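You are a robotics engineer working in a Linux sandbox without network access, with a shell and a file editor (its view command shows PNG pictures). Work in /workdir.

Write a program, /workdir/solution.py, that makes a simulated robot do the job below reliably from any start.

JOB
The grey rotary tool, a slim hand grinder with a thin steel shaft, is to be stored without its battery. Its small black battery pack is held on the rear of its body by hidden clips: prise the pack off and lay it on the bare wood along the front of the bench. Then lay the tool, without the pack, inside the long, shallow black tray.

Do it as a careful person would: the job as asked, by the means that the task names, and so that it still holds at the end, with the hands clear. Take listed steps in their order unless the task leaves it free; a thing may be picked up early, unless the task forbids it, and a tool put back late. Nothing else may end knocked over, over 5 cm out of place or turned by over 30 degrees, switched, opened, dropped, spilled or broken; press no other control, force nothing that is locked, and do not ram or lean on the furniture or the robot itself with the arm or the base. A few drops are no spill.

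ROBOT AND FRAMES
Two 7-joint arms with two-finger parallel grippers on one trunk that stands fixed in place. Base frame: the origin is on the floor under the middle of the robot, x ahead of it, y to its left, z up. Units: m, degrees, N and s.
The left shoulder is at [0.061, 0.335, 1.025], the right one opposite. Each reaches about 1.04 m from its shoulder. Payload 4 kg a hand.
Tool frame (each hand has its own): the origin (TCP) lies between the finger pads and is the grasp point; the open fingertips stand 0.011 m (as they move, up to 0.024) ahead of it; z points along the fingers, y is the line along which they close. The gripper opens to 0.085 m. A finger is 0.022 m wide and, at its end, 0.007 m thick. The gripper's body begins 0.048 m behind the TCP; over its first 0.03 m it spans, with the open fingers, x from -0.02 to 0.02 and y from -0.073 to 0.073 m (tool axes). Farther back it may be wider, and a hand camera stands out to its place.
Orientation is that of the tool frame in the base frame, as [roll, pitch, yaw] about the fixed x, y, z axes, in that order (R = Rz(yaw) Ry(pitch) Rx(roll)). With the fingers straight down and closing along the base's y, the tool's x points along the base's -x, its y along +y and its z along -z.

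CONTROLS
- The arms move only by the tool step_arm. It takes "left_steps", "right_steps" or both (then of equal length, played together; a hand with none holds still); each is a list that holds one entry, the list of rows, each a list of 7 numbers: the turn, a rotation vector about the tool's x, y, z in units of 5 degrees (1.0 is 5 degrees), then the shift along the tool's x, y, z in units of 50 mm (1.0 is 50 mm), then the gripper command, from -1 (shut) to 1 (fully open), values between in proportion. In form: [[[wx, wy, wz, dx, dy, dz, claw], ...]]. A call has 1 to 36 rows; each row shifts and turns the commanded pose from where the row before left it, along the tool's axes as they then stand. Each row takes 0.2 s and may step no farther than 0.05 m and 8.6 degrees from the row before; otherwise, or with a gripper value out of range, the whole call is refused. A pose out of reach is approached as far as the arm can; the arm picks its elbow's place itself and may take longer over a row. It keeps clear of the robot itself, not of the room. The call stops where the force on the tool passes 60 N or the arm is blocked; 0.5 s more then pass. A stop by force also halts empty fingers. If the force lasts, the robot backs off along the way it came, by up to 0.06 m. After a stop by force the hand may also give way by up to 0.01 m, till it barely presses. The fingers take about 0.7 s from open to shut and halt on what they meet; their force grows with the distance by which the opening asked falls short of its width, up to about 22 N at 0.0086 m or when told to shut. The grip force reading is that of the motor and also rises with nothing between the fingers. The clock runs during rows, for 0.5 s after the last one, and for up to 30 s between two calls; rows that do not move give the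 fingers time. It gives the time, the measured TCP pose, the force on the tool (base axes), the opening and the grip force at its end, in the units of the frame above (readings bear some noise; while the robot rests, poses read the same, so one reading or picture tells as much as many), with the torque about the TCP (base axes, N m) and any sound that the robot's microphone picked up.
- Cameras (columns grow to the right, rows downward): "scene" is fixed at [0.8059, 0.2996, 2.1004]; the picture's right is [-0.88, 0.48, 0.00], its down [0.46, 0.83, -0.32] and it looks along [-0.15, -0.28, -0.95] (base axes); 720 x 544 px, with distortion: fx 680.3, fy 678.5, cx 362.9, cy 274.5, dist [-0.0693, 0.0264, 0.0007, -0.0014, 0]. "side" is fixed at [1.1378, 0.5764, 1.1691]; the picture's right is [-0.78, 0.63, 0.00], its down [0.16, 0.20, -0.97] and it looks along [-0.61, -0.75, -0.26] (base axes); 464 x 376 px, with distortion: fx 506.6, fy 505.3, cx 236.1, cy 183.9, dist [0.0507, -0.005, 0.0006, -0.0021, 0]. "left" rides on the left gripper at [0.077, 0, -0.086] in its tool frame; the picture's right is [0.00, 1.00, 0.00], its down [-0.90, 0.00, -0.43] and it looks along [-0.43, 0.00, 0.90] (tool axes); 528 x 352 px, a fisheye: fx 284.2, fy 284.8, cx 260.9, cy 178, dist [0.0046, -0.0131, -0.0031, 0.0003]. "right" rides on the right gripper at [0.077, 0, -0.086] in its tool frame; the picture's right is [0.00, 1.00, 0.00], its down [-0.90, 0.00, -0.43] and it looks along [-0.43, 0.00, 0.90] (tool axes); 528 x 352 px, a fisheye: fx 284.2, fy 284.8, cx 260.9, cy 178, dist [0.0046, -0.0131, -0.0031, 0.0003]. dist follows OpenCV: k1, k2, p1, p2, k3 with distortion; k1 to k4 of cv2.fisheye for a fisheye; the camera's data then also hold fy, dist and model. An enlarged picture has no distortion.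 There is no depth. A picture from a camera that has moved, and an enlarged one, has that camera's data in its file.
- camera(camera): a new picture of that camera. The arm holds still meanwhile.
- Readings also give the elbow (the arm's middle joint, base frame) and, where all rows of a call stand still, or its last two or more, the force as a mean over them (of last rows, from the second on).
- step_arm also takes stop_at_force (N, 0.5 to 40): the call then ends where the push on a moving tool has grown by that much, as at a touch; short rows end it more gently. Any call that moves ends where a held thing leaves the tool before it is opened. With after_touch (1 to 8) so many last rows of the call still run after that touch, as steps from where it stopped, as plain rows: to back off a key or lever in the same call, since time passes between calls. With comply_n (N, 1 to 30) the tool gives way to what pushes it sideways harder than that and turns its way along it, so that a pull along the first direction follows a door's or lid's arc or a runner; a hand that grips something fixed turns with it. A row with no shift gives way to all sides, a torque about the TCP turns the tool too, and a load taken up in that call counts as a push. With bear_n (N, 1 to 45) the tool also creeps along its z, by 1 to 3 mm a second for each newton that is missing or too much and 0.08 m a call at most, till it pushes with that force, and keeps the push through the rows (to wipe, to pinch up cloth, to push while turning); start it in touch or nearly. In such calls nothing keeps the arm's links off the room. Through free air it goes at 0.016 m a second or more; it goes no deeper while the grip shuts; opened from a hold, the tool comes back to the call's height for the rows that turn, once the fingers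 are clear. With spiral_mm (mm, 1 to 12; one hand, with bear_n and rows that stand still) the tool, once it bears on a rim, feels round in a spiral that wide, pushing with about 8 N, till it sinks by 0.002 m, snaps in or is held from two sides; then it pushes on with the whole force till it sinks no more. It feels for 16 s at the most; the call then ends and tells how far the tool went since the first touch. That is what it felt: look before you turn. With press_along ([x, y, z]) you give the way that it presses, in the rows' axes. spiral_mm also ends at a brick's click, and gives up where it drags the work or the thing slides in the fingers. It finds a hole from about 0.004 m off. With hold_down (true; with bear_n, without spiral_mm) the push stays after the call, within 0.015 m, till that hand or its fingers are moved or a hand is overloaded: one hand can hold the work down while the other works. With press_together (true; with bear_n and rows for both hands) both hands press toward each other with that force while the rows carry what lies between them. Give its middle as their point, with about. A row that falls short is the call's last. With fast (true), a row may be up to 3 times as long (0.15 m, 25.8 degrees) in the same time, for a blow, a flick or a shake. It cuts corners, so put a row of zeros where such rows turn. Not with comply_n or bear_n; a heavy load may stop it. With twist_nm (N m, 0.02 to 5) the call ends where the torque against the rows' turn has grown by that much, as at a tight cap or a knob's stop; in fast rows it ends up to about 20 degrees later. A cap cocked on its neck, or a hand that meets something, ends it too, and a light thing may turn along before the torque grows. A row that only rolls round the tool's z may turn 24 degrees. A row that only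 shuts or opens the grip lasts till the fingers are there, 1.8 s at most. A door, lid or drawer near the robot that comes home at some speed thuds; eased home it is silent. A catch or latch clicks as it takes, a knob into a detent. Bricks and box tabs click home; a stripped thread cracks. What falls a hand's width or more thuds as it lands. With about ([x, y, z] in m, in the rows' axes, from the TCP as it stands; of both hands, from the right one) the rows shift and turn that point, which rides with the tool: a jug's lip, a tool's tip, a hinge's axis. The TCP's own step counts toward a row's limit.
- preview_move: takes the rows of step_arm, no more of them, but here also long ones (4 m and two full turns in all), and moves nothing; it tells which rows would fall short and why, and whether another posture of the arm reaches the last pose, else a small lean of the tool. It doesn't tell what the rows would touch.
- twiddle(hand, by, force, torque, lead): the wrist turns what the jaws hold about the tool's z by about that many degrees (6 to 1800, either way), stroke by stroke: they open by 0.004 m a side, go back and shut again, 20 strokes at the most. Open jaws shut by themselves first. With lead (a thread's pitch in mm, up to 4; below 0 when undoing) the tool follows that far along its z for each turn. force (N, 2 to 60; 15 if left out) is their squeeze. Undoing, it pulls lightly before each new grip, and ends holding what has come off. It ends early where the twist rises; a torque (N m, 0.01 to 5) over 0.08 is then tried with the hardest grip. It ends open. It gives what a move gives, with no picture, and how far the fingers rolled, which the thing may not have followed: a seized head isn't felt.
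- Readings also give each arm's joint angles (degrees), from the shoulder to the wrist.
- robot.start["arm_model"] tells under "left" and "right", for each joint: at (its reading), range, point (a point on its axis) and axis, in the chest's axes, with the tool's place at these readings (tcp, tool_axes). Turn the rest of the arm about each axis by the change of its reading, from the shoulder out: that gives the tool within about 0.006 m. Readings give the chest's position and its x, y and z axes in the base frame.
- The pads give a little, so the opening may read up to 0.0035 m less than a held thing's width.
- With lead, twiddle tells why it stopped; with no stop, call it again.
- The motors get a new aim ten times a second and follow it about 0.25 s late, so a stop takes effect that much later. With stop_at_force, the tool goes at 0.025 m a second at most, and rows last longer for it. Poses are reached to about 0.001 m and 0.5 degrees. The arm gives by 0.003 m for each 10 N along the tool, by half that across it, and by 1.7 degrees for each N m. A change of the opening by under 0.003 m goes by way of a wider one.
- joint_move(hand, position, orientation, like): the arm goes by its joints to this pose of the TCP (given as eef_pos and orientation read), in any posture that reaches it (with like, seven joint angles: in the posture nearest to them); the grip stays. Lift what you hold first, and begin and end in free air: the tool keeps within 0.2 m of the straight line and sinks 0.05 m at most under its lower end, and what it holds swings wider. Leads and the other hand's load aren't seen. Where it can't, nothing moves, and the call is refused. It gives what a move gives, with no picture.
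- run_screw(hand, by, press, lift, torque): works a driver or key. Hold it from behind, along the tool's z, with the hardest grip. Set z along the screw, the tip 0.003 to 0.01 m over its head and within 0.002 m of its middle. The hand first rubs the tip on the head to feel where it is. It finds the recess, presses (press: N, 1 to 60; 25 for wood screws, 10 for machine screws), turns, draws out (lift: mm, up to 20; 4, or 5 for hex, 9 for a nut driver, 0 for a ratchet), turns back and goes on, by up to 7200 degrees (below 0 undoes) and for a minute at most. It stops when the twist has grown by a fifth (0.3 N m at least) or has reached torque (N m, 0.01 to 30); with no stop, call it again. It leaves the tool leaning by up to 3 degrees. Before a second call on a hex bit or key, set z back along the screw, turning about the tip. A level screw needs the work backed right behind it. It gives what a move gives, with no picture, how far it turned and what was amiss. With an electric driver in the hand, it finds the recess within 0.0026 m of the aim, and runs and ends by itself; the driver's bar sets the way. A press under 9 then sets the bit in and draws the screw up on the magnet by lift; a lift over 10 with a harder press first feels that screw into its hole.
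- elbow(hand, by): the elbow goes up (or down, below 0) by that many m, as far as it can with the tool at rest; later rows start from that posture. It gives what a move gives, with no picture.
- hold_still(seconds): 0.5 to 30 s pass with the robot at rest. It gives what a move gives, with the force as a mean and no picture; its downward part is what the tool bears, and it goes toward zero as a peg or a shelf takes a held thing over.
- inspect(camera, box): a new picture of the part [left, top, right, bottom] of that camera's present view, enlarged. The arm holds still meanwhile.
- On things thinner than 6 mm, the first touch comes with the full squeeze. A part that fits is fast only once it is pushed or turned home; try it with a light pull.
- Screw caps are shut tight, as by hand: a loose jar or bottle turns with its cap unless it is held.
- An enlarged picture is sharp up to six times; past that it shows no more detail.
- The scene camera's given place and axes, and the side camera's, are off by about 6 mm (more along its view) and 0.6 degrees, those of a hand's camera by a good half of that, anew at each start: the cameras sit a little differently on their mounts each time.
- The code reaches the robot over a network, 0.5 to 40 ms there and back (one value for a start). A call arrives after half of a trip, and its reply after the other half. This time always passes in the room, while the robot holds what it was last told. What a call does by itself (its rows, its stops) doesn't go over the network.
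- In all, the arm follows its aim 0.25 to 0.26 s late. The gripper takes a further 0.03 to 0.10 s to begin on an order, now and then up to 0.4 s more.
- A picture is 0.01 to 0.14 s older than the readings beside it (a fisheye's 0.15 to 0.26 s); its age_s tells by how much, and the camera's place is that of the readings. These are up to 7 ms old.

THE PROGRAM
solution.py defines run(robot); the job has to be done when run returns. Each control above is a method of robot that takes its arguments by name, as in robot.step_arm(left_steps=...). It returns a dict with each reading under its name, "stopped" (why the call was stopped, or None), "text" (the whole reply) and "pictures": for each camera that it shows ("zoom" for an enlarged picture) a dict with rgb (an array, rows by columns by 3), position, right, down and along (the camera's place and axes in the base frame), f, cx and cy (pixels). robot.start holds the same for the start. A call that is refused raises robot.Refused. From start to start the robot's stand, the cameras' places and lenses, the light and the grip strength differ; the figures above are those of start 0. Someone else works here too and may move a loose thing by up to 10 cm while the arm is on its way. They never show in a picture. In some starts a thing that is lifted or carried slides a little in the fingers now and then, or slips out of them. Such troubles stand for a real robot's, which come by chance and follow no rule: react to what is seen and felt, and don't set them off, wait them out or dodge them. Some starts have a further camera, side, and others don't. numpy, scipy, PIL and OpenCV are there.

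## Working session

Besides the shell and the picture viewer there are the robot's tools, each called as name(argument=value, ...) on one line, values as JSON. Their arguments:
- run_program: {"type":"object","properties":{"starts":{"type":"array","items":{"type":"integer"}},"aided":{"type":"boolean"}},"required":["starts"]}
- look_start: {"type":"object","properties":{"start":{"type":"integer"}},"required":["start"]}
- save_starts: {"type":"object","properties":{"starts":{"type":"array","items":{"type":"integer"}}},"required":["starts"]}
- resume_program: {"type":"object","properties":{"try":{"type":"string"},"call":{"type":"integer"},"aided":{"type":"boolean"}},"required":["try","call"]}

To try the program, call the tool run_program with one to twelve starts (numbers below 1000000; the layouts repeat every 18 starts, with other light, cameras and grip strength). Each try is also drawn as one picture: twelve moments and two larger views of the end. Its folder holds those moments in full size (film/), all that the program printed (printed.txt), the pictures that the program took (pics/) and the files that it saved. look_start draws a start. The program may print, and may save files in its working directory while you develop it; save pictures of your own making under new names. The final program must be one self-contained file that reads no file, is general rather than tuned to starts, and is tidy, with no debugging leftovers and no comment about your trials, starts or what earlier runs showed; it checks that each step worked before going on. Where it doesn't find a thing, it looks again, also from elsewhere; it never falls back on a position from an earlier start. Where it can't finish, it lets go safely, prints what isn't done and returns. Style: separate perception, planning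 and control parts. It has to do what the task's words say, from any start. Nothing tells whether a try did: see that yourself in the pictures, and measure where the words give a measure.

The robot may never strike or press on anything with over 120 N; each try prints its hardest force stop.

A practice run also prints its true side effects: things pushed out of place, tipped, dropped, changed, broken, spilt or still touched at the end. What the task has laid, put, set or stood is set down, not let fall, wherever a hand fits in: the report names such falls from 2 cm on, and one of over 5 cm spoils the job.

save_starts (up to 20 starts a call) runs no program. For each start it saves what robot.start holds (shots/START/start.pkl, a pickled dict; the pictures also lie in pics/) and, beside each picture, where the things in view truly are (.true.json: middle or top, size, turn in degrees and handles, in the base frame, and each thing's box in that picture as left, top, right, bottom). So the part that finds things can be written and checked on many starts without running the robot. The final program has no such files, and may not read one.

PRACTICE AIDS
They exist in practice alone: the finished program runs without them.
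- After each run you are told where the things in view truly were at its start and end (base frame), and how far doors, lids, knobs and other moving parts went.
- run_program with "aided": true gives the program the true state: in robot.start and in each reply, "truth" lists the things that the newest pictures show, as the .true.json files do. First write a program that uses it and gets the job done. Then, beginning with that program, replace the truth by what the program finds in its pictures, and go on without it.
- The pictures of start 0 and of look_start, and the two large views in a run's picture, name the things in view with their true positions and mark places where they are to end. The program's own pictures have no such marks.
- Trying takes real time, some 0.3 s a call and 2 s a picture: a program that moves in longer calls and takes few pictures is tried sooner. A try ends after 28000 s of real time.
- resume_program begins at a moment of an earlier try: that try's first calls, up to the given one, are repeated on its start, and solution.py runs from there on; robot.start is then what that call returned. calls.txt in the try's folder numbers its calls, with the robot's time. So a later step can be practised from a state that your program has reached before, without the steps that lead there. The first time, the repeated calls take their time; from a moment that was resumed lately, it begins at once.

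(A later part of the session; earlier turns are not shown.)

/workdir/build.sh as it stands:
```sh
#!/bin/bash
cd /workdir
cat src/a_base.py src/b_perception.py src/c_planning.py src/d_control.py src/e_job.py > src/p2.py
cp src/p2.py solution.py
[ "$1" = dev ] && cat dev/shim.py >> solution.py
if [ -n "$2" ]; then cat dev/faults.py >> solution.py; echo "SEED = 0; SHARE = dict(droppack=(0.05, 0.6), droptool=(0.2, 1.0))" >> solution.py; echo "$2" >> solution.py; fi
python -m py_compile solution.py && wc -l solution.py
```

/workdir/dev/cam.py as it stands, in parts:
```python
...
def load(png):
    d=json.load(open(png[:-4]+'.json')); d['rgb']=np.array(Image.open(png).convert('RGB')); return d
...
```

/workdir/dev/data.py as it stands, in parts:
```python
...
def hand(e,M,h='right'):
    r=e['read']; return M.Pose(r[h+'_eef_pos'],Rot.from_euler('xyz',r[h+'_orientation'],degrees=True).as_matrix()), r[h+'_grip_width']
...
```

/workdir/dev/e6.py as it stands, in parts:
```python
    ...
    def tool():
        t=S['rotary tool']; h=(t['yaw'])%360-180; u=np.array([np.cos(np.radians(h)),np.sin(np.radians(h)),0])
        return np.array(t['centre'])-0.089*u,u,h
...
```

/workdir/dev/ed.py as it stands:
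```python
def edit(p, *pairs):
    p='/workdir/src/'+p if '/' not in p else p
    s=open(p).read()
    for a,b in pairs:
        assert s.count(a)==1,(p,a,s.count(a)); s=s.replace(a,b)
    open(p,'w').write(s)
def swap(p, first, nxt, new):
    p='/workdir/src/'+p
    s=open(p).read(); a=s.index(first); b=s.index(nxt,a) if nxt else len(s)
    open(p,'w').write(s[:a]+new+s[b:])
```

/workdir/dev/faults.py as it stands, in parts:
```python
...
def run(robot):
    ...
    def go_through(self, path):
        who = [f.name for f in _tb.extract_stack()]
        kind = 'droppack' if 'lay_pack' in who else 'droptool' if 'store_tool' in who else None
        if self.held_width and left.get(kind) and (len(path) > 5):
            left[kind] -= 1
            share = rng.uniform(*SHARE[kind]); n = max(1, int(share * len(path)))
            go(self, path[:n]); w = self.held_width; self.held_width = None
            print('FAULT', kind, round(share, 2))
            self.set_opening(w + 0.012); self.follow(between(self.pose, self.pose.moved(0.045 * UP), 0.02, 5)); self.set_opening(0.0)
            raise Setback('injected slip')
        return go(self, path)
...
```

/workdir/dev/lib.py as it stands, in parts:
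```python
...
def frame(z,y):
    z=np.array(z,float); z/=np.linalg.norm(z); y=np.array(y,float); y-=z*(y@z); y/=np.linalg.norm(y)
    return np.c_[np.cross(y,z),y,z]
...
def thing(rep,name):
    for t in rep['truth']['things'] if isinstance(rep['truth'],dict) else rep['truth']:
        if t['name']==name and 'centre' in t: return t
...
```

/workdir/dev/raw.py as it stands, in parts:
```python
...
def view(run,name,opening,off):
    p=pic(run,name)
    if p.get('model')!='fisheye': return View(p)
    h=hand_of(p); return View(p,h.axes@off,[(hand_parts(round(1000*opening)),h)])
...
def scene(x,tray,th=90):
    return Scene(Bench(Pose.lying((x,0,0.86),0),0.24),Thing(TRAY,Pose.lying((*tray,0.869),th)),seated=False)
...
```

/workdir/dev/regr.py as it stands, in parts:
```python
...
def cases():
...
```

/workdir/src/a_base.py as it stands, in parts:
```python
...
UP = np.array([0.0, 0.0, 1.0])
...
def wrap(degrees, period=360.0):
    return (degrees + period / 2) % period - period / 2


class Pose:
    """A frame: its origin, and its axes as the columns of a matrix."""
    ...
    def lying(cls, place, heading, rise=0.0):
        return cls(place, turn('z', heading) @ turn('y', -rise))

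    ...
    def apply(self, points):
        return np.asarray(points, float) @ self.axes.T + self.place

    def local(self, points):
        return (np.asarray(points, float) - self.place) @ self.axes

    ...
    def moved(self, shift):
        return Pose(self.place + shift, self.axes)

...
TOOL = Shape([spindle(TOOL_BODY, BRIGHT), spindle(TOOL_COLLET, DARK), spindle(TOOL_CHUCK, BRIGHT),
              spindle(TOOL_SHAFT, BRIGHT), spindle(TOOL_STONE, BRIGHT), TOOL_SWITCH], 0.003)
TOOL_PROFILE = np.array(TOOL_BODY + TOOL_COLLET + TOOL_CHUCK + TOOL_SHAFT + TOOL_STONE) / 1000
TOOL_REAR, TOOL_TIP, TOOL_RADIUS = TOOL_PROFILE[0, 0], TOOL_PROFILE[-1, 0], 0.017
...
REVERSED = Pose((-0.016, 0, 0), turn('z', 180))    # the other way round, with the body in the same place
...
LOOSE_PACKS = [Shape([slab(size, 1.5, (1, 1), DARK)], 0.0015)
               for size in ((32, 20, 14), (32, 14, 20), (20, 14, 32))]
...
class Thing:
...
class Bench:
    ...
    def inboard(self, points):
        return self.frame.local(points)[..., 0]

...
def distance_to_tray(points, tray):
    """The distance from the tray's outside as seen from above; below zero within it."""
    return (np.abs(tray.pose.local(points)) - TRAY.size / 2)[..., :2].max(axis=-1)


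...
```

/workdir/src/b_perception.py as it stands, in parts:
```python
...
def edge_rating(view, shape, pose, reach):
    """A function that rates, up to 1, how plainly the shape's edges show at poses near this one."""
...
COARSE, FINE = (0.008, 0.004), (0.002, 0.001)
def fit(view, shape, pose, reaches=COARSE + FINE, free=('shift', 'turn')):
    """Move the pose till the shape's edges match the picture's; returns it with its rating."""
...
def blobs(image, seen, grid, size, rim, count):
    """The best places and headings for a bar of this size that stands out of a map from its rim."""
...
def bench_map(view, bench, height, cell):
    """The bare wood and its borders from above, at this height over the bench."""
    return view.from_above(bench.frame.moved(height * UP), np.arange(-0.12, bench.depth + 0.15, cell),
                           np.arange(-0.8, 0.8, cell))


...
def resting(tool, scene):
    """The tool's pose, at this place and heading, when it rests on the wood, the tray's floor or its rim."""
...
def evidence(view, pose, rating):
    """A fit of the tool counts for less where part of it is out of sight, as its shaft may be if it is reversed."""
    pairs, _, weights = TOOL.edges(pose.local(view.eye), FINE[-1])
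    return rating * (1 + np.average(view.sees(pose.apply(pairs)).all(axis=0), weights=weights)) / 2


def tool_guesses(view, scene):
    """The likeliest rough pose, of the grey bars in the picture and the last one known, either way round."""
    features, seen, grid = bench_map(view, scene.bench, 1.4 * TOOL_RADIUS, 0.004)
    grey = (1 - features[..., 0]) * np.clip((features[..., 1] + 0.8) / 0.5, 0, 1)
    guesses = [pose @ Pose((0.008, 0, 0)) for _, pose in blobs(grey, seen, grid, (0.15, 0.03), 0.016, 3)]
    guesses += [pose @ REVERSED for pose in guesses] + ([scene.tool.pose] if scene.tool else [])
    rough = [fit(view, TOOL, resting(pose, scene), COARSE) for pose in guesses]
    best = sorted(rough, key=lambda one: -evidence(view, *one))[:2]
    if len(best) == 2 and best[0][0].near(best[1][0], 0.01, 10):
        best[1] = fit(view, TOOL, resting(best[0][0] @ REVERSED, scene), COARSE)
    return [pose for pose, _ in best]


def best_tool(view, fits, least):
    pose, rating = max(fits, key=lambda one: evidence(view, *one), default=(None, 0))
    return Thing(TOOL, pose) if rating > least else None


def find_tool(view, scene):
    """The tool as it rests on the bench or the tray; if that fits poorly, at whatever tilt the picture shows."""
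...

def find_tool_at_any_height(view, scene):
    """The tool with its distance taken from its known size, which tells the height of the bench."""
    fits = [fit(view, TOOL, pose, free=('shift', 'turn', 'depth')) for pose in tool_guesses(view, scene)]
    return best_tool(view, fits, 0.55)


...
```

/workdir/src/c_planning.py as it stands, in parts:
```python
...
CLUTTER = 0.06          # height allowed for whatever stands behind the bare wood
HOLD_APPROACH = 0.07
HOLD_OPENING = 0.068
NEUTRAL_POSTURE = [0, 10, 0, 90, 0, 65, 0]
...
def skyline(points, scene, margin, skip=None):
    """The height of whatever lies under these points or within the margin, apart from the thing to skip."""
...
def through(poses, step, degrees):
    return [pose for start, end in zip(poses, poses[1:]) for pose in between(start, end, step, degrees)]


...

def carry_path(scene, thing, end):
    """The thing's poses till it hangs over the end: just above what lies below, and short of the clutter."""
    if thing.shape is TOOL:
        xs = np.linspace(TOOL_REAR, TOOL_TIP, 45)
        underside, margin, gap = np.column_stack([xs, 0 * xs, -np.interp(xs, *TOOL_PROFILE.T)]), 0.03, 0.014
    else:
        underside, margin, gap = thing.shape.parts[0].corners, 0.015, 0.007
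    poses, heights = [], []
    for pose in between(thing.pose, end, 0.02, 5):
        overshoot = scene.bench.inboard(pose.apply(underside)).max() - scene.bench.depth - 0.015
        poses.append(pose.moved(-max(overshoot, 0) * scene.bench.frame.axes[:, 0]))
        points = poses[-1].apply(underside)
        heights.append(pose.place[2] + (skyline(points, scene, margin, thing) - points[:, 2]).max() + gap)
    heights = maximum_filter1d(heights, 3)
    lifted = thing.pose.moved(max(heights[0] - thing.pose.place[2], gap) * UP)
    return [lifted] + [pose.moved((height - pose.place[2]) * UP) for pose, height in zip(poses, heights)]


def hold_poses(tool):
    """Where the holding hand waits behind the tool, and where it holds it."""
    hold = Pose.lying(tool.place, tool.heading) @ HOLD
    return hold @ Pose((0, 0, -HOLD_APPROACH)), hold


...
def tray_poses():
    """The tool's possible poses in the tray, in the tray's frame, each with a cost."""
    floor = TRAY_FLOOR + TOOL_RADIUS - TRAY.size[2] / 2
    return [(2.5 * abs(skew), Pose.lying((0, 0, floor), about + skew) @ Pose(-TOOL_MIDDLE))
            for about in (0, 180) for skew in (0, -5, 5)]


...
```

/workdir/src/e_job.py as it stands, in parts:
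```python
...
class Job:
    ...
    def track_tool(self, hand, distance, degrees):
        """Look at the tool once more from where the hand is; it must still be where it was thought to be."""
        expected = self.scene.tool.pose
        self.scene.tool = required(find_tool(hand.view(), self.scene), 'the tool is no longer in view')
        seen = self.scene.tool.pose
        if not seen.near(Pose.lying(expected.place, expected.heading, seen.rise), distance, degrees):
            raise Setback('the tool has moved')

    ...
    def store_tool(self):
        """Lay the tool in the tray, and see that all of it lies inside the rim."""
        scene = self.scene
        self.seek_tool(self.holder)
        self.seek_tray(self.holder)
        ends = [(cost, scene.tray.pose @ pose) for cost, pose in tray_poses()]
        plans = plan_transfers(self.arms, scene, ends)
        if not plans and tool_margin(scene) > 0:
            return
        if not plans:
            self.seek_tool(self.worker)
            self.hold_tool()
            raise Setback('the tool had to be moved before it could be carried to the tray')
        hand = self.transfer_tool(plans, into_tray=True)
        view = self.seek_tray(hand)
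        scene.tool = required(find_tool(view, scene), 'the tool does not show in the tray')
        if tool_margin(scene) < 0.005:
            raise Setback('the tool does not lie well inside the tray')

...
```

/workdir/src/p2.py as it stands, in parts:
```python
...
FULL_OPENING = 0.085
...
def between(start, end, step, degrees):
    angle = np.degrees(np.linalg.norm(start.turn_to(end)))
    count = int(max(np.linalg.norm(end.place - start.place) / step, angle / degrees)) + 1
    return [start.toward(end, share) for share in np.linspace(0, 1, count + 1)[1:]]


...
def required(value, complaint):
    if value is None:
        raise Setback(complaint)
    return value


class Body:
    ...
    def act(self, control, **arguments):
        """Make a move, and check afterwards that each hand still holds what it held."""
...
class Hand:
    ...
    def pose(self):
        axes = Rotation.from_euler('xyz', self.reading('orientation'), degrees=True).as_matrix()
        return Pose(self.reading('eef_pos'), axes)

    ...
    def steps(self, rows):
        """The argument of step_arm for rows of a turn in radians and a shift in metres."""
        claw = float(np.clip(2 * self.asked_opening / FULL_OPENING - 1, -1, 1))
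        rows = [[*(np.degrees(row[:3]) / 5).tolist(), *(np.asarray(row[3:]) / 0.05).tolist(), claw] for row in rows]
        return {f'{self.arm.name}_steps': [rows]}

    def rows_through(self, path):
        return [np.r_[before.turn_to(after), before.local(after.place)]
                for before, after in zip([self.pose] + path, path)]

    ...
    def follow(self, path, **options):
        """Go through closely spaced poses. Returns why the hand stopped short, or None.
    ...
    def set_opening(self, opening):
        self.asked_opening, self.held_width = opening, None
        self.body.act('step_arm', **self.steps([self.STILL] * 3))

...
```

```bash
cd /workdir/dev && mv mont.py pics.py && cat > mont.py <<'EOF'
import numpy as np
from PIL import Image
def mont(ims, name='/workdir/dev/mont.png', cols=3):
    H=max(i.shape[0] for i in ims); W=max(i.shape[1] for i in ims)
    im=Image.new('RGB',(W*cols,H*((len(ims)+cols-1)//cols)))
    for k,a in enumerate(ims): im.paste(Image.fromarray(a),(W*(k%cols),H*(k//cols)))
    im.save(name)
EOF
OMP_NUM_THREADS=1 timeout 570 python regr.py
```

```text
410
015_start10/23 none -> none
015_start12/18 none -> none
015_start12/21 none -> none
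015_start12/22 none -> none
016_start17/5 none -> BAD [12. -0.  0.] 1
016_start19/4 BAD [ 280. -452.    0.] -179 -> BAD [ 280. -452.    0.] -179
016_start19/5 BAD [ 284. -456.    0.] -179 -> BAD [ 284. -456.    0.] -179
019_start102/18 none -> none
111/104 BAD [-6. 14. -1.] -179 -> BAD [-6. 14. -1.] -179
111/111 BAD [-7. 14. -1.] -179 -> ok
111/115 BAD [-14.  -2.  -1.] 0 -> BAD [-14.  -2.  -1.] 0
111/118 BAD [  2. -11.   4.] -179 -> BAD [  4. -18.   2.] 1
111/125 BAD [-7. 15. -1.] -179 -> ok
111/128 BAD [-8. 15. -1.] -179 -> BAD [  3. -17.   2.] 1
111/159 BAD [-6. 17. -1.] -179 -> BAD [-6. 17. -1.] -179
111/165 BAD [-6. 15. -1.] -179 -> ok
111/177 none -> none
111/183 BAD [-1. -5. -1.] -179 -> BAD [  3. -18.   2.] 0
102/144 BAD [-9. 12. -0.] 180 -> ok
102/148 none -> ok
102/154 none -> ok
102/157 BAD [-9. 13. -0.] 180 -> ok
102/161 none -> ok
[387, 395] [np.float64(0.8560276350658544), np.float64(0.8983059784219507)]
```

```bash
cd /workdir && cat > /tmp/e3.py <<'EOF'
import sys; sys.path.insert(0,'/workdir/dev')
from ed import edit, swap
swap('b_perception.py','def tool_guesses(view, scene):','def best_tool(','''def slid_into_place(view, pose):
    """The tool's pose moved along its own axis to where its edges fit best."""
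    rate = edge_rating(view, TOOL, pose, 0.003)
    return max((pose @ Pose((shift, 0, 0)) for shift in np.arange(-0.039, 0.04, 0.003)), key=rate)


def tool_guesses(view, scene):
    """The likeliest rough pose, of the grey bars in the picture and the last one known, either way round."""
    features, seen, grid = bench_map(view, scene.bench, 1.4 * TOOL_RADIUS, 0.004)
    grey = (1 - features[..., 0]) * np.clip((features[..., 1] + 0.8) / 0.5, 0, 1)
    guesses = [pose for _, pose in blobs(grey, seen, grid, (0.15, 0.03), 0.016, 3)]
    guesses += [pose @ REVERSED for pose in guesses] + ([scene.tool.pose] if scene.tool else [])
    best = best_tool(view, [fit(view, TOOL, resting(pose, scene), COARSE) for pose in guesses], 0.1)
    return [slid_into_place(view, resting(pose, scene)) for pose in (best.pose, best.pose @ REVERSED)] if best else []


''')
EOF
python /tmp/e3.py; ./build.sh; cd dev; OMP_NUM_THREADS=1 timeout 570 python regr.py
```

```text
1507 solution.py
410
015_start10/23 none -> none
015_start12/18 none -> none
015_start12/21 none -> ok
015_start12/22 none -> none
015_start2/18 ok -> none
016_start17/5 none -> ok
016_start19/4 BAD [ 280. -452.    0.] -179 -> ok
016_start19/5 BAD [ 284. -456.    0.] -179 -> ok
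019_start102/18 none -> ok
111/104 BAD [-6. 14. -1.] -179 -> ok
111/111 BAD [-7. 14. -1.] -179 -> ok
111/115 BAD [-14.  -2.  -1.] 0 -> BAD [-14.  -2.  -1.] 0
111/118 BAD [  2. -11.   4.] -179 -> ok
111/125 BAD [-7. 15. -1.] -179 -> ok
111/128 BAD [-8. 15. -1.] -179 -> ok
111/159 BAD [-6. 17. -1.] -179 -> ok
111/165 BAD [-6. 15. -1.] -179 -> ok
111/177 none -> none
111/183 BAD [-1. -5. -1.] -179 -> ok
102/144 BAD [-9. 12. -0.] 180 -> ok
102/148 none -> ok
102/154 none -> ok
102/157 BAD [-9. 13. -0.] 180 -> ok
102/161 none -> ok
[387, 404] [np.float64(1.1953948930536575), np.float64(1.2873868807146334)]
```

```bash
cd /workdir/dev && cat > regr2.py <<'EOF'
from regr import *
from mont import mont
rng=np.random.default_rng(0)
def two(c):
    n,v,sc,T=c
    sc.tool=M.Thing(M.TOOL,M.Pose.lying(T.place+(0.003,-0.003,0),T.heading+2)); f=M.find_tool(v,sc)
    a,r=M.fit(v,M.TOOL,M.resting(T,sc),M.FINE)
    return n,r,M.evidence(v,a,1),None if f is None else (((f.pose.place-T.place)*1000).round(),round(M.wrap(f.pose.heading-T.heading)))
if __name__=='__main__':
    C=list(cases())
    with Pool(2) as p: R=p.map(two,C,4)
    for n,r,e,f in sorted(R,key=lambda x:x[1])[:16]: print(n,'%.2f %.2f'%(r,e),f)
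    print('bad',[(n,f) for n,r,e,f in R if f is None or np.abs(f[0][:2]).max()>7 or abs(f[1])>3])
EOF
OMP_NUM_THREADS=1 timeout 570 python regr2.py; python pics.py 018_start111 172 190
```

```text
111/115 0.18 1.00 (array([-14.,  -2.,  -1.]), 0)
102/148 0.37 1.00 (array([-1.,  1.,  3.]), 0)
102/161 0.37 1.00 (array([-0.,  1.,  3.]), 0)
111/177 0.48 0.88 None
102/154 0.49 1.00 (array([-2.,  0.,  3.]), 0)
019_start102/16 0.50 0.97 (array([0., 7., 0.]), 0)
019_start102/14 0.51 0.97 (array([ 1., -1.,  0.]), 0)
102/157 0.51 0.95 (array([-1.,  3.,  3.]), 0)
102/144 0.51 0.94 (array([-2.,  2.,  3.]), -1)
019_start102/18 0.51 0.82 (array([-1.,  0.,  0.]), 0)
102/148 0.52 1.00 (array([-2.,  1.,  1.]), 0)
102/154 0.52 1.00 (array([-2., -0.,  0.]), 0)
102/161 0.53 1.00 (array([-1.,  1.,  1.]), 0)
016_start18/23 0.54 0.84 (array([1., 3., 0.]), 1)
014_start2/13 0.55 0.83 (array([-1., -0.,  0.]), 0)
015_start2/18 0.55 0.83 (array([-1., -0.,  0.]), 0)
bad [('111/115', (array([-14.,  -2.,  -1.]), 0)), ('111/177', None)]
```

View /workdir/dev/mont.png

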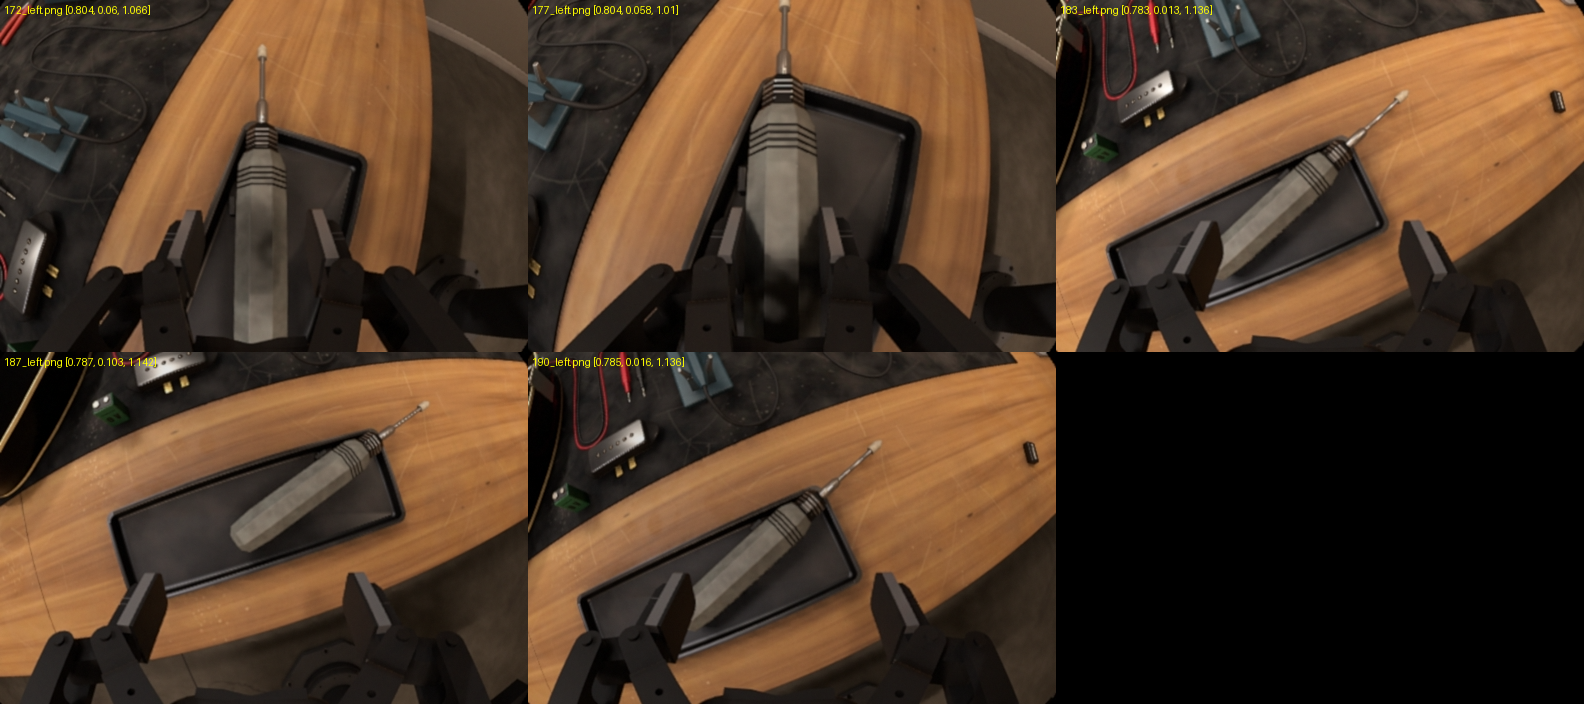

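```bash
cd /workdir && cat > /tmp/e4.py <<'EOF'
import sys; sys.path.insert(0,'/workdir/dev')
from ed import edit, swap
edit('b_perception.py',('''def find_tool_at_any_height(view, scene):''','''def find_tool_again(view, scene):
    """The tool; where it was last seen, less plain edges will do, as in the shadow of the hand."""
    return find_tool(view, scene) or best_tool(view, [fit(view, TOOL, scene.tool.pose, FINE)], 0.33)


def find_tool_at_any_height(view, scene):'''),
('''    """The likeliest rough pose, of the grey bars in the picture and the last one known, either way round."""''',
 '''    """The likeliest rough pose among the grey bars in the picture and the last one known, and its reverse."""'''))
edit('e_job.py',('''required(find_tool(hand.view(), self.scene), 'the tool is no longer in view')''','''required(find_tool_again(hand.view(), self.scene), 'the tool is no longer in view')'''),
('''required(find_tool(view, scene), 'the tool does not show in the tray')''','''required(find_tool_again(view, scene), 'the tool does not show in the tray')'''))
swap('c_planning.py','def carry_path(scene, thing, end):','def hold_poses(tool):','''def lined_up(tool, end):
    """The end pose drawn back along its axis, to where the tool is now or else to just outside the tray."""
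    outside = TOOL.size[0] + 0.045
    return end @ Pose((np.clip(end.local(tool.place)[0], -outside, outside), 0, 0))


def carry_path(scene, thing, end):
    """The thing's poses till it hangs over the end: just above what lies below, and short of the clutter.
    The tool enters the tray lengthwise, and so high that it would fall clear of the fingers if it slipped."""
    stations = [thing.pose, end]
    if thing.shape is TOOL:
        xs = np.linspace(TOOL_REAR, TOOL_TIP, 45)
        underside, margin, gap = np.column_stack([xs, 0 * xs, -np.interp(xs, *TOOL_PROFILE.T)]), 0.03, 0.014
        if distance_to_tray(end.place, scene.tray) < 0:
            stations.insert(1, lined_up(thing.pose, end))
    else:
        underside, margin, gap = thing.shape.parts[0].corners, 0.015, 0.007
    poses, heights = [], []
    for pose in through(stations, 0.02, 5):
        overshoot = scene.bench.inboard(pose.apply(underside)).max() - scene.bench.depth - 0.015
        poses.append(pose.moved(-max(overshoot, 0) * scene.bench.frame.axes[:, 0]))
        points = poses[-1].apply(underside)
        height = pose.place[2] + (skyline(points, scene, margin, thing) - points[:, 2]).max() + gap
        heights.append(max(height, resting(poses[-1], scene).place[2] + FALL_ROOM) if thing.shape is TOOL else height)
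    heights = maximum_filter1d(heights, 3)
    lifted = thing.pose.moved(max(heights[0] - thing.pose.place[2], gap) * UP)
    return [lifted] + [pose.moved((height - pose.place[2]) * UP) for pose, height in zip(poses, heights)]


''')
edit('c_planning.py',('''HOLD_APPROACH = 0.07
''','''FALL_ROOM = 0.027       # from the carrying fingertips up to the tool's back
HOLD_APPROACH = 0.07
'''))
EOF
python /tmp/e4.py; ./build.sh; cat > /tmp/t2.py <<'EOF'
import sys; sys.path.insert(0,'/workdir/dev')
from raw import *
sc=scene(0.685,(0.8,0.1)); sc.tool=Thing(TOOL,Pose.lying((0.773,-0.213,0.877),-25)); sc.pack=Thing(LOOSE_PACKS[0],Pose.lying((0.78,-0.37,0.867),0))
end=sc.tray.pose@tray_poses()[3][1]
for p in carry_path(sc,sc.tool,end): print(p.place.round(3),round(p.heading),round((p.place[2]-resting(p,sc).place[2])*1000), round((p.place[2]-0.877)*1000))
EOF
python /tmp/t2.py
```

```text
1524 solution.py
[ 0.773 -0.213  0.904] -25 27 27
[ 0.775 -0.21   0.904] -30 27 27
[ 0.777 -0.206  0.904] -34 27 27
[ 0.779 -0.203  0.904] -39 27 27
[ 0.781 -0.199  0.904] -44 27 27
[ 0.783 -0.196  0.904] -48 27 27
[ 0.785 -0.192  0.904] -53 27 27
[ 0.786 -0.189  0.904] -58 27 27
[ 0.788 -0.185  0.904] -62 27 27
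[ 0.79  -0.182  0.904] -67 27 27
[ 0.792 -0.178  0.904] -71 27 27
[ 0.794 -0.175  0.904] -76 27 27
[ 0.796 -0.171  0.904] -81 27 27
[ 0.798 -0.168  0.904] -85 27 27
[ 0.8   -0.164  0.908] -90 31 31
[ 0.8   -0.145  0.912] -90 35 35
[ 0.8   -0.125  0.915] -90 30 38
[ 0.8   -0.105  0.917] -90 29 40
[ 0.8   -0.086  0.919] -90 29 42
[ 0.8   -0.066  0.922] -90 29 45
[ 0.8   -0.047  0.922] -90 27 45
[ 0.8   -0.027  0.922] -90 30 45
[ 0.8   -0.008  0.919] -90 29 42
[0.8   0.012 0.916] -90 29 39
[0.8   0.032 0.915] -90 31 38
[0.8   0.051 0.911] -90 30 34
[0.8   0.071 0.908] -90 28 31
[0.8   0.09  0.907] -90 27 30
[0.8   0.11  0.908] -90 28 31
[0.8   0.13  0.908] -90 28 31
[0.8   0.149 0.908] -90 28 31
```

```bash
cd /workdir && python - <<'EOF'
import sys; sys.path.insert(0,'/workdir/dev')
from ed import edit
edit('/workdir/dev/faults.py',('''            go(self, path[:n]); w = self.held_width; self.held_width = None
            print('FAULT', kind, round(share, 2))
            self.set_opening(w + 0.012); self.follow(between(self.pose, self.pose.moved(0.045 * UP), 0.02, 5)); self.set_opening(0.0)
''','''            if n > 12: go(self, path[:n - 8]); path = path[n - 8:]; n = 8
            w = self.held_width; self.held_width = None
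            print('FAULT', kind, round(share, 2))
            rows = self.rows_through(path[:n + 6]); rows += [self.STILL] * (n + 6 - len(rows)); st = self.steps(rows)
            for r in st[self.arm.name + '_steps'][0][n:n + 2]: r[6] = 2 * (w + 0.008) / FULL_OPENING - 1
            self.body.act('step_arm', **st)
            if self.opening > 0.01: self.held_width = self.opening
'''))
EOF
./build.sh dev "FAULTS = dict(droptool=3); SHARE['droptool'] = (0.15, 0.8)"
```

```text
1643 solution.py
```

run_program(starts=[30,31,32,33,34,35], aided=true)

```text
start 30: the program ran to its end; ended at 182 s after 121 calls; force stops 0; side effects: none; picture: runs/021_start30/film.png
truly, at the start (base frame, m): rotary tool middle [0.686, -0.15, 0.877], turned 180.0 degrees; bench front strip top [0.755, 0.45, 0.86], turned -90.0 degrees; black tool tray top [0.75, 0.15, 0.863], turned -90.0 degrees; rotary tool battery pack middle [0.642, -0.15, 0.901], turned 180.0 degrees; black tool tray middle [0.75, 0.15, 0.869], turned -90.0 degrees; rotary tool switch middle [0.713, -0.15, 0.897], slid to 0.0 (shut 0.0, open 0.012)
truly, at the end (base frame, m): rotary tool middle [0.751, 0.198, 0.881], turned 89.0 degrees; bench front strip top [0.755, 0.45, 0.86], turned -90.0 degrees; black tool tray top [0.75, 0.15, 0.863], turned -90.0 degrees; rotary tool battery pack middle [0.729, -0.367, 0.867], turned 155.0 degrees
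truly, parts that move: rotary tool switch slides from 0 (shut) to 12 (open) mm: 0 at the start, 0 to 0 on the way, 0 at the end; rotary tool spindle turns from 0 (shut) to 360 (open) degrees: 0 at the start, 0 to 10.3 on the way, 10.3 at the end; top tool chest drawer slides from 0 (shut) to 375 (open) mm: 0 at the start, 0 to 0 on the way, 0 at the end; spare pot's shaft turns from 0 (shut) to 300 (open) degrees: 0 at the start, 0 to 0 on the way, 0 at the end; soldering station switch turns from -20 (shut) to 20 (open) degrees: -20 at the start, -20 to -20 on the way, -20 at the end; heat dial turns from 0 (shut) to 180 (open) degrees: 0 at the start, 0 to 0 on the way, 0 at the end; second tool chest drawer slides from 0 (shut) to 375 (open) mm: 0 at the start, 0 to 0 on the way, 0 at the end; third tool chest drawer slides from 0 (shut) to 375 (open) mm: 0 at the start, 0 to 0 on the way, 0 at the end
FAULT droptool 0.35
Setback: injected slip.
FAULT droptool 0.51
Setback: injected slip.
FAULT droptool 0.28
Setback: injected slip.
Done: the pack lies on the wood and the tool in the tray.
time 182.1

start 31: the program ran to its end; ended at 196 s after 135 calls; force stops 0; side effects: none; picture: runs/021_start31/film.png
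truly, at the start (base frame, m): rotary tool middle [0.686, -0.15, 0.877], turned 180.0 degrees; bench front strip top [0.755, 0.45, 0.86], turned -90.0 degrees; black tool tray top [0.75, 0.15, 0.863], turned -90.0 degrees; rotary tool battery pack middle [0.642, -0.15, 0.901], turned 180.0 degrees; rotary tool switch middle [0.713, -0.15, 0.897], slid to 0.0 (shut 0.0, open 0.012); black tool tray middle [0.75, 0.15, 0.869], turned -90.0 degrees
truly, at the end (base frame, m): rotary tool middle [0.75, 0.197, 0.881], turned 90.0 degrees; bench front strip top [0.755, 0.45, 0.86], turned -90.0 degrees; black tool tray top [0.75, 0.15, 0.863], turned -90.0 degrees; rotary tool battery pack middle [0.731, -0.369, 0.867], turned 156.0 degrees
truly, parts that move: rotary tool switch slides from 0 (shut) to 12 (open) mm: 0 at the start, 0 to 0 on the way, 0 at the end; rotary tool spindle turns from 0 (shut) to 360 (open) degrees: 0 at the start, 0 to 0 on the way, 0 at the end; top tool chest drawer slides from 0 (shut) to 375 (open) mm: 0 at the start, 0 to 0 on the way, 0 at the end; spare pot's shaft turns from 0 (shut) to 300 (open) degrees: 0 at the start, 0 to 0 on the way, 0 at the end; soldering station switch turns from -20 (shut) to 20 (open) degrees: -20 at the start, -20 to -20 on the way, -20 at the end; heat dial turns from 0 (shut) to 180 (open) degrees: 0 at the start, 0 to 0 on the way, 0 at the end; second tool chest drawer slides from 0 (shut) to 375 (open) mm: 0 at the start, 0 to 0 on the way, 0 at the end; third tool chest drawer slides from 0 (shut) to 375 (open) mm: 0 at the start, 0 to 0 on the way, 0 at the end
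Setback: what the left hand held has slipped out.
FAULT droptool 0.18
Setback: injected slip.
FAULT droptool 0.29
Setback: injected slip.
Setback: what the left hand held has slipped out.
Done: the pack lies on the wood and the tool in the tray.
time 196.0

start 32: the program ran to its end; ended at 208 s after 147 calls; force stops 0; side effects: none; picture: runs/021_start32/film.png
truly, at the start (base frame, m): rotary tool middle [0.686, -0.15, 0.877], turned 180.0 degrees; bench front strip top [0.755, 0.45, 0.86], turned -90.0 degrees; black tool tray top [0.75, 0.15, 0.863], turned -90.0 degrees; rotary tool battery pack middle [0.642, -0.15, 0.901], turned 180.0 degrees; rotary tool switch middle [0.713, -0.15, 0.897], slid to 0.0 (shut 0.0, open 0.012)
truly, at the end (base frame, m): rotary tool middle [0.75, 0.195, 0.881], turned 90.0 degrees; bench front strip top [0.755, 0.45, 0.86], turned -90.0 degrees; black tool tray top [0.75, 0.15, 0.863], turned -90.0 degrees; rotary tool battery pack middle [0.729, -0.47, 0.867], turned 156.0 degrees
truly, parts that move: rotary tool switch slides from 0 (shut) to 12 (open) mm: 0 at the start, 0 to 0 on the way, 0 at the end; rotary tool spindle turns from 0 (shut) to 360 (open) degrees: 0 at the start, 0 to 0 on the way, -0 at the end; top tool chest drawer slides from 0 (shut) to 375 (open) mm: 0 at the start, 0 to 0 on the way, 0 at the end; heat dial turns from 0 (shut) to 180 (open) degrees: 0 at the start, 0 to 0 on the way, 0 at the end; spare pot's shaft turns from 0 (shut) to 300 (open) degrees: 0 at the start, 0 to 0 on the way, 0 at the end; soldering station switch turns from -20 (shut) to 20 (open) degrees: -20 at the start, -20 to -20 on the way, -20 at the end; second tool chest drawer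 slides from 0 (shut) to 375 (open) mm: 0 at the start, 0 to 0 on the way, 0 at the end; third tool chest drawer slides from 0 (shut) to 375 (open) mm: 0 at the start, 0 to 0 on the way, 0 at the end
Setback: the pack does not lie on the bare wood.
FAULT droptool 0.69
Setback: injected slip.
FAULT droptool 0.52
Setback: injected slip.
FAULT droptool 0.61
Setback: injected slip.
Done: the pack lies on the wood and the tool in the tray.
time 207.8

start 33: the program ran to its end; ended at 181 s after 124 calls; force stops 0; side effects: none; picture: runs/021_start33/film.png
truly, at the start (base frame, m): rotary tool middle [0.686, -0.15, 0.877], turned 180.0 degrees; bench front strip top [0.755, 0.45, 0.86], turned -90.0 degrees; black tool tray top [0.75, 0.15, 0.863], turned -90.0 degrees; rotary tool battery pack middle [0.642, -0.15, 0.901], turned 180.0 degrees; rotary tool switch middle [0.713, -0.15, 0.897], slid to 0.0 (shut 0.0, open 0.012); black tool tray middle [0.75, 0.15, 0.869], turned -90.0 degrees
truly, at the end (base frame, m): rotary tool middle [0.75, 0.194, 0.881], turned 90.0 degrees; bench front strip top [0.755, 0.45, 0.86], turned -90.0 degrees; black tool tray top [0.75, 0.15, 0.863], turned -90.0 degrees; rotary tool battery pack middle [0.727, -0.37, 0.867], turned 155.0 degrees
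truly, parts that move: rotary tool switch slides from 0 (shut) to 12 (open) mm: 0 at the start, 0 to 0 on the way, 0 at the end; rotary tool spindle turns from 0 (shut) to 360 (open) degrees: 0 at the start, -8.7 to 0 on the way, -8.7 at the end; top tool chest drawer slides from 0 (shut) to 375 (open) mm: 0 at the start, 0 to 0 on the way, 0 at the end; spare pot's shaft turns from 0 (shut) to 300 (open) degrees: 0 at the start, 0 to 0 on the way, 0 at the end; soldering station switch turns from -20 (shut) to 20 (open) degrees: -20 at the start, -20 to -20 on the way, -20 at the end; heat dial turns from 0 (shut) to 180 (open) degrees: 0 at the start, 0 to 0 on the way, 0 at the end; second tool chest drawer slides from 0 (shut) to 375 (open) mm: 0 at the start, 0 to 0 on the way, 0 at the end; third tool chest drawer slides from 0 (shut) to 375 (open) mm: 0 at the start, 0 to 0 on the way, 0 at the end
FAULT droptool 0.21
Setback: injected slip.
FAULT droptool 0.48
Setback: injected slip.
FAULT droptool 0.44
Setback: injected slip.
Done: the pack lies on the wood and the tool in the tray.
time 181.0

start 34: the program ran to its end; ended at 200 s after 142 calls; force stops 0; side effects: none; picture: runs/021_start34/film.png
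truly, at the start (base frame, m): rotary tool middle [0.686, -0.15, 0.877], turned 180.0 degrees; bench front strip top [0.755, 0.45, 0.86], turned -90.0 degrees; black tool tray top [0.75, 0.15, 0.863], turned -90.0 degrees; rotary tool battery pack middle [0.642, -0.15, 0.901], turned 180.0 degrees; rotary tool switch middle [0.713, -0.15, 0.897], slid to 0.0 (shut 0.0, open 0.012)
truly, at the end (base frame, m): rotary tool middle [0.748, 0.195, 0.881], turned 90.0 degrees; bench front strip top [0.755, 0.45, 0.86], turned -90.0 degrees; black tool tray top [0.75, 0.15, 0.863], turned -90.0 degrees; rotary tool battery pack middle [0.729, -0.366, 0.867], turned 155.0 degrees
truly, parts that move: rotary tool switch slides from 0 (shut) to 12 (open) mm: 0 at the start, 0 to 0 on the way, 0 at the end; rotary tool spindle turns from 0 (shut) to 360 (open) degrees: 0 at the start, -7.3 to 2.2 on the way, -7.3 at the end; top tool chest drawer slides from 0 (shut) to 375 (open) mm: 0 at the start, 0 to 0 on the way, 0 at the end; spare pot's shaft turns from 0 (shut) to 300 (open) degrees: 0 at the start, 0 to 0 on the way, 0 at the end; soldering station switch turns from -20 (shut) to 20 (open) degrees: -20 at the start, -20 to -20 on the way, -20 at the end; heat dial turns from 0 (shut) to 180 (open) degrees: 0 at the start, 0 to 0 on the way, 0 at the end; second tool chest drawer slides from 0 (shut) to 375 (open) mm: 0 at the start, 0 to 0 on the way, 0 at the end; third tool chest drawer slides from 0 (shut) to 375 (open) mm: 0 at the start, 0 to 0 on the way, 0 at the end
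Setback: the tool has moved.
FAULT droptool 0.74
Setback: injected slip.
FAULT droptool 0.32
Setback: injected slip.
FAULT droptool 0.59
Setback: injected slip.
Done: the pack lies on the wood and the tool in the tray.
time 199.5

start 35: the program ran to its end; ended at 489 s after 396 calls; force stops 0; side effects: none; picture: runs/021_start35/film.png
truly, at the start (base frame, m): rotary tool middle [0.686, -0.15, 0.877], turned 180.0 degrees; bench front strip top [0.755, 0.45, 0.86], turned -90.0 degrees; black tool tray top [0.75, 0.15, 0.863], turned -90.0 degrees; rotary tool battery pack middle [0.642, -0.15, 0.901], turned 180.0 degrees; rotary tool switch middle [0.713, -0.15, 0.897], slid to 0.0 (shut 0.0, open 0.012); black tool tray middle [0.75, 0.15, 0.869], turned -90.0 degrees; rotary tool spindle middle [0.815, -0.15, 0.877], turned to 0.0 degrees (shut 0.0, open 360.0)
truly, at the end (base frame, m): rotary tool middle [0.751, 0.105, 0.881], turned -90.0 degrees; bench front strip top [0.755, 0.45, 0.86], turned -90.0 degrees; black tool tray top [0.75, 0.15, 0.863], turned -90.0 degrees; rotary tool battery pack middle [0.715, -0.292, 0.87], turned 163.0 degrees
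truly, parts that move: rotary tool switch slides from 0 (shut) to 12 (open) mm: 0 at the start, 0 to 0 on the way, 0 at the end; rotary tool spindle turns from 0 (shut) to 360 (open) degrees: 0 at the start, -2.2 to 78.4 on the way, 78.4 at the end; top tool chest drawer slides from 0 (shut) to 375 (open) mm: 0 at the start, 0 to 0 on the way, 0 at the end; spare pot's shaft turns from 0 (shut) to 300 (open) degrees: 0 at the start, 0 to 0 on the way, 0 at the end; soldering station switch turns from -20 (shut) to 20 (open) degrees: -20 at the start, -20 to -20 on the way, -20 at the end; heat dial turns from 0 (shut) to 180 (open) degrees: 0 at the start, 0 to 0 on the way, 0 at the end; second tool chest drawer slides from 0 (shut) to 375 (open) mm: 0 at the start, 0 to 0 on the way, 0 at the end; third tool chest drawer slides from 0 (shut) to 375 (open) mm: 0 at the start, 0 to 0 on the way, 0 at the end
Setback: what the right hand held has slipped out.
Setback: the pack has moved.
Setback: the pack is nowhere to be seen.
Setback: the pack is nowhere to be seen.
Setback: the pack is nowhere to be seen.
Setback: the pack is nowhere to be seen.
Setback: the pack is nowhere to be seen.
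Setback: the pack is nowhere to be seen.
Setback: the pack is nowhere to be seen.
Setback: the pack is nowhere to be seen.
FAULT droptool 0.51
Setback: injected slip.
FAULT droptool 0.37
Setback: injected slip.
FAULT droptool 0.19
Setback: injected slip.
Not done: laying the pack on the bare wood.
time 488.7
```

```bash
cd /workdir && grep -n "Setback" -B14 -A6 runs/021_start32/log.txt | head -24 | cut -c1-230; echo; grep -n "slipped" -B3 -A48 runs/021_start35/log.txt | grep -v "travel\|release" | cut -c1-200
```

```text
34-  44.7 prise_pack/take/move r [0.6886, -0.1877, 0.9591] F [0.1, -0.5, -0.4] w 0.04 j [7, 51, -18, 46, 16, 83, -45] 
35-  46.9 prise_pack/take/feel_toward r [0.6875, -0.1903, 0.921] F [-0.2, -0.2, -0.4] w 0.04 j [7, 51, -17, 52, 16, 77, -45] 
36-  48.5 take/shut_on/set_opening r [0.6877, -0.1893, 0.921] F [0.86, 1.51, -0.19] w 0.0199 j [7, 51, -17, 52, 16, 76, -45] 
37-  49.4 prise_pack/prise/force_after r [0.6877, -0.1893, 0.921] F [1.38, 2.25, 0.27] w 0.0199 j [7, 51, -17, 52, 16, 76, -45] 
38-  50.5 prise_pack/prise/force_after r [0.6876, -0.1891, 0.921] F [1.12, 1.0, 0.48] w 0.0199 j [7, 51, -17, 52, 16, 76, -46] 
39-  52.4 prise_pack/prise/force_after r [0.6873, -0.1889, 0.921] F [0.91, 0.67, -0.35] w 0.0199 j [7, 51, -17, 53, 16, 76, -46] 
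40-  53.5 prise_pack/prise/force_after r [0.6872, -0.1889, 0.9211] F [1.4, 0.46, -4.21] w 0.0199 j [7, 50, -17, 53, 16, 75, -46] 
41-  55.4 prise_pack/prise/force_after r [0.6873, -0.189, 0.9234] F [0.06, 0.04, -0.29] w 0.0199 j [8, 50, -16, 54, 17, 74, -47] ['heard: pop']
42-  58.5 prise_pack/lay_pack/move r [0.7302, -0.3687, 0.8928] F [1.3, -0.1, -0.5] w 0.0199 j [-9, 57, -18, 45, 16, 77, -28] 
43-  59.6 lay_pack/set_down/feel_toward r [0.7298, -0.3689, 0.8871] F [-0.6, 0.4, 1.0] w 0.0199 j [-9, 57, -18, 46, 16, 76, -28] ["stopped in row 1 (right hand): the force on the tool changed by as much as was asked; the commanded
44-  60.9 lay_pack/release/set_opening r [0.7297, -0.3689, 0.8871] F [-0.03, -0.15, -0.02] w 0.0352 j [-9, 57, -18, 46, 16, 76, -28] 
45-  62.4 prise_pack/lay_pack/release r [0.7291, -0.368, 0.9428] F [-0.8, -0.5, -0.1] w 0.0348 j [-8, 55, -18, 39, 16, 84, -27] 
46-  pic 8 right lay_pack/view/view tool [0.727, -0.207, 0.877] 155/0 pack [0.729, -0.368, 0.867] 155/0 tray [0.75, 0.15, 0.869] -90/0
47-     find_loose_pack [ 0.6284 -0.3195  0.8705] h 85.4 rise 0.0 rate 0.80 ERR [-100.6   48.5    3.5] 20.4 size [32. 14. 20.] 0.9s
48:Setback: the pack does not lie on the bare wood.
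49-  64.9 carry_out/let_go/release r [0.7277, -0.3679, 0.9981] F [0.3, -0.4, -0.1] w 0.0348 j [-7, 55, -17, 29, 15, 94, -26] 
50-  65.9 carry_out/let_go/feel_toward l [0.6702, -0.1806, 0.883] F [-0.2, -0.6, -0.8] w 0.0339 j [44, 57, -7, 91, 146, 45, 24] ["stopped in row 1 (left hand): the force on the tool changed by as much as was asked; the commanded p
51-  67.2 let_go/release/set_opening l [0.6702, -0.1807, 0.883] F [0.24, -0.07, -0.12] w 0.0498 j [44, 57, -7, 91, 146, 45, 24] 
52-  68.7 carry_out/let_go/release l [0.6099, -0.1525, 0.9071] F [-0.2, -0.7, -0.6] w 0.0498 j [45, 51, -9, 104, 145, 52, 21] 
53-  70.4 park/travel/untwist l [0.6101, -0.1548, 1.0556] F [-0.1, 0.3, -0.1] w 0.0851 j [48, 34, -6, 100, 128, 34, 40] 
54-  71.3 park/travel/untwist l [0.6106, -0.1519, 1.0576] F [-0.9, 0.3, 0.3] w 0.0851 j [47, 33, -6, 100, 128, 34, 40] 
--
84-  pic 15 left look_at/view/view tool [0.727, -0.207, 0.877] 155/0 pack [0.729, -0.47, 0.867] 156/0 tray [0.75, 0.15, 0.869] -90/0
85-     find_tray [0.7509 0.1525 0.8695] h 90.1 rise 0.0 rate 0.78 ERR [0.9 2.5 0.5] 0.1 0.4s

34-  44.0 prise_pack/prise/force_after r [0.6851, -0.1903, 0.9187] F [1.61, 0.71, -2.87] w 0.02 j [11, 50, -7, 54, 8, 74, -41] 
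35-  45.1 prise_pack/prise/force_after r [0.6844, -0.1901, 0.9211] F [0.56, 0.35, -1.02] w 0.02 j [11, 49, -6, 55, 8, 74, -42] ['heard: pop']
36-  47.7 prise_pack/lay_pack/move r [0.7151, -0.319, 0.888] F [1.1, -1.3, 0.2] w 0.0002 j [-1, 54, -6, 51, 7, 73, -28] ['stopped in row 11 (right hand): the held thing left the tool; the commanded po
37:Setback: what the right hand held has slipped out.
39-  50.1 carry_out/let_go/feel_toward l [0.6693, -0.1821, 0.8807] F [-0.3, -0.4, 0.5] w 0.0341 j [64, 60, 25, 91, 152, 33, -6] ["stopped in row 1 (left hand): the force on the tool changed by as much
47-  pic 8 right look_at/view/view tool [0.726, -0.208, 0.877] 155/0 pack [0.715, -0.291, 0.87] 163/90 tray [0.75, 0.15, 0.869] -90/0
48-     find_tool [ 0.7222 -0.206   0.8755] h -24.6 rise 0.0 rate 0.67 ERR [-0.2  0.3 -1.5] 0.4 0.8s
49-     find_seated_pack None 0.0s
51-  pic 9 right look_at/view/view tool [0.726, -0.208, 0.877] 155/0 pack [0.715, -0.291, 0.87] 163/90 tray [0.75, 0.15, 0.869] -90/0
52-     find_loose_pack [ 0.716  -0.2899  0.8685] h -17.9 rise 0.0 rate 0.68 ERR [ 1.   1.1 -1.5] -0.9 size [32. 14. 20.] 1.0s
53-     plan_pack_grasps (60, [('right', np.float64(0.034), [-0.0025, 0.0, 0.0184], [0.21, 0.0, -0.98]), ('right', np.float64(0.034), [0.0, 0.0, 0.0166], [0.0, 0.0, -1.0])]) 0.2s
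55-  pic 10 right pick_up_pack/view/view tool [0.737, -0.262, 0.877] 168/0 pack [0.715, -0.291, 0.87] 163/90 tray [0.75, 0.15, 0.869] -90/0
56-     find_loose_pack [ 0.8118 -0.28    0.8745] h 168.1 rise 0.0 rate 0.71 ERR [96.8 11.   4.5] 5.1 size [20. 14. 32.] 0.9s
57-Setback: the pack has moved.
60-  pic 11 right look_at/view/view tool [0.737, -0.262, 0.877] 168/0 pack [0.715, -0.291, 0.87] 163/90 tray [0.75, 0.15, 0.869] -90/0
61-     find_tool [ 0.7332 -0.2589  0.8755] h -11.6 rise 0.0 rate 0.61 ERR [ 0.1  2.3 -1.5] 0.4 0.8s
63-  pic 12 right look_at/view/view tool [0.737, -0.262, 0.877] 168/0 pack [0.715, -0.291, 0.87] 163/90 tray [0.75, 0.15, 0.869] -90/0
64-     find_tool [ 0.7331 -0.2621  0.8755] h -12.1 rise 0.0 rate 0.66 ERR [-0.  -1.  -1.5] -0.1 0.8s
65-     find_seated_pack None 0.0s
67-  pic 13 right look_at/view/view tool [0.737, -0.262, 0.877] 168/0 pack [0.715, -0.291, 0.87] 163/90 tray [0.75, 0.15, 0.869] -90/0
68-     find_loose_pack None 0.8s
70-  pic 14 scene places_to_search/overhead/view tool [0.737, -0.262, 0.877] 168/0 pack [0.715, -0.291, 0.87] 163/90 tray [0.75, 0.15, 0.869] -90/0
71-     find_loose_pack [ 0.817  -0.265   0.8745] h -10.3 rise 0.0 rate 0.77 ERR [102.   26.    4.5] 6.7 size [20. 14. 32.] 0.9s
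73-  pic 15 right look_at/view/view tool [0.737, -0.262, 0.877] 168/0 pack [0.715, -0.291, 0.87] 163/90 tray [0.75, 0.15, 0.869] -90/0
74-     find_loose_pack None 0.7s
76-  pic 16 right look_at/view/view tool [0.737, -0.262, 0.877] 168/0 pack [0.715, -0.291, 0.87] 163/90 tray [0.75, 0.15, 0.869] -90/0
77-     find_loose_pack [ 0.715  -0.2901  0.8685] h 163.0 rise 0.0 rate 0.64 ERR [-0.   0.9 -1.5] 0.0 size [32. 14. 20.] 0.7s
79-  pic 17 right look_at/view/view tool [0.737, -0.262, 0.877] 168/0 pack [0.715, -0.291, 0.87] 163/90 tray [0.75, 0.15, 0.869] -90/0
80-     find_loose_pack None 0.9s
82-  pic 18 right look_at/view/view tool [0.737, -0.262, 0.877] 168/0 pack [0.715, -0.291, 0.87] 163/90 tray [0.75, 0.15, 0.869] -90/0
83-     find_loose_pack None 0.9s
85-  pic 19 right look_at/view/view tool [0.737, -0.262, 0.877] 168/0 pack [0.715, -0.291, 0.87] 163/90 tray [0.75, 0.15, 0.869] -90/0
```

```bash
cd /workdir/dev && cat > /tmp/t3.py <<'EOF'
import sys,pickle; sys.path.insert(0,'/workdir/dev')
from mont import mont
A=pickle.load(open('/workdir/runs/021_start32/log.pkl','rb')); B=pickle.load(open('/workdir/runs/021_start35/log.pkl','rb'))
mont([A[8]['pic']['rgb']]+[B[i]['pic']['rgb'] for i in (9,10,13,16,17)])
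EOF
python /tmp/t3.py
```

```text
(no output)
```

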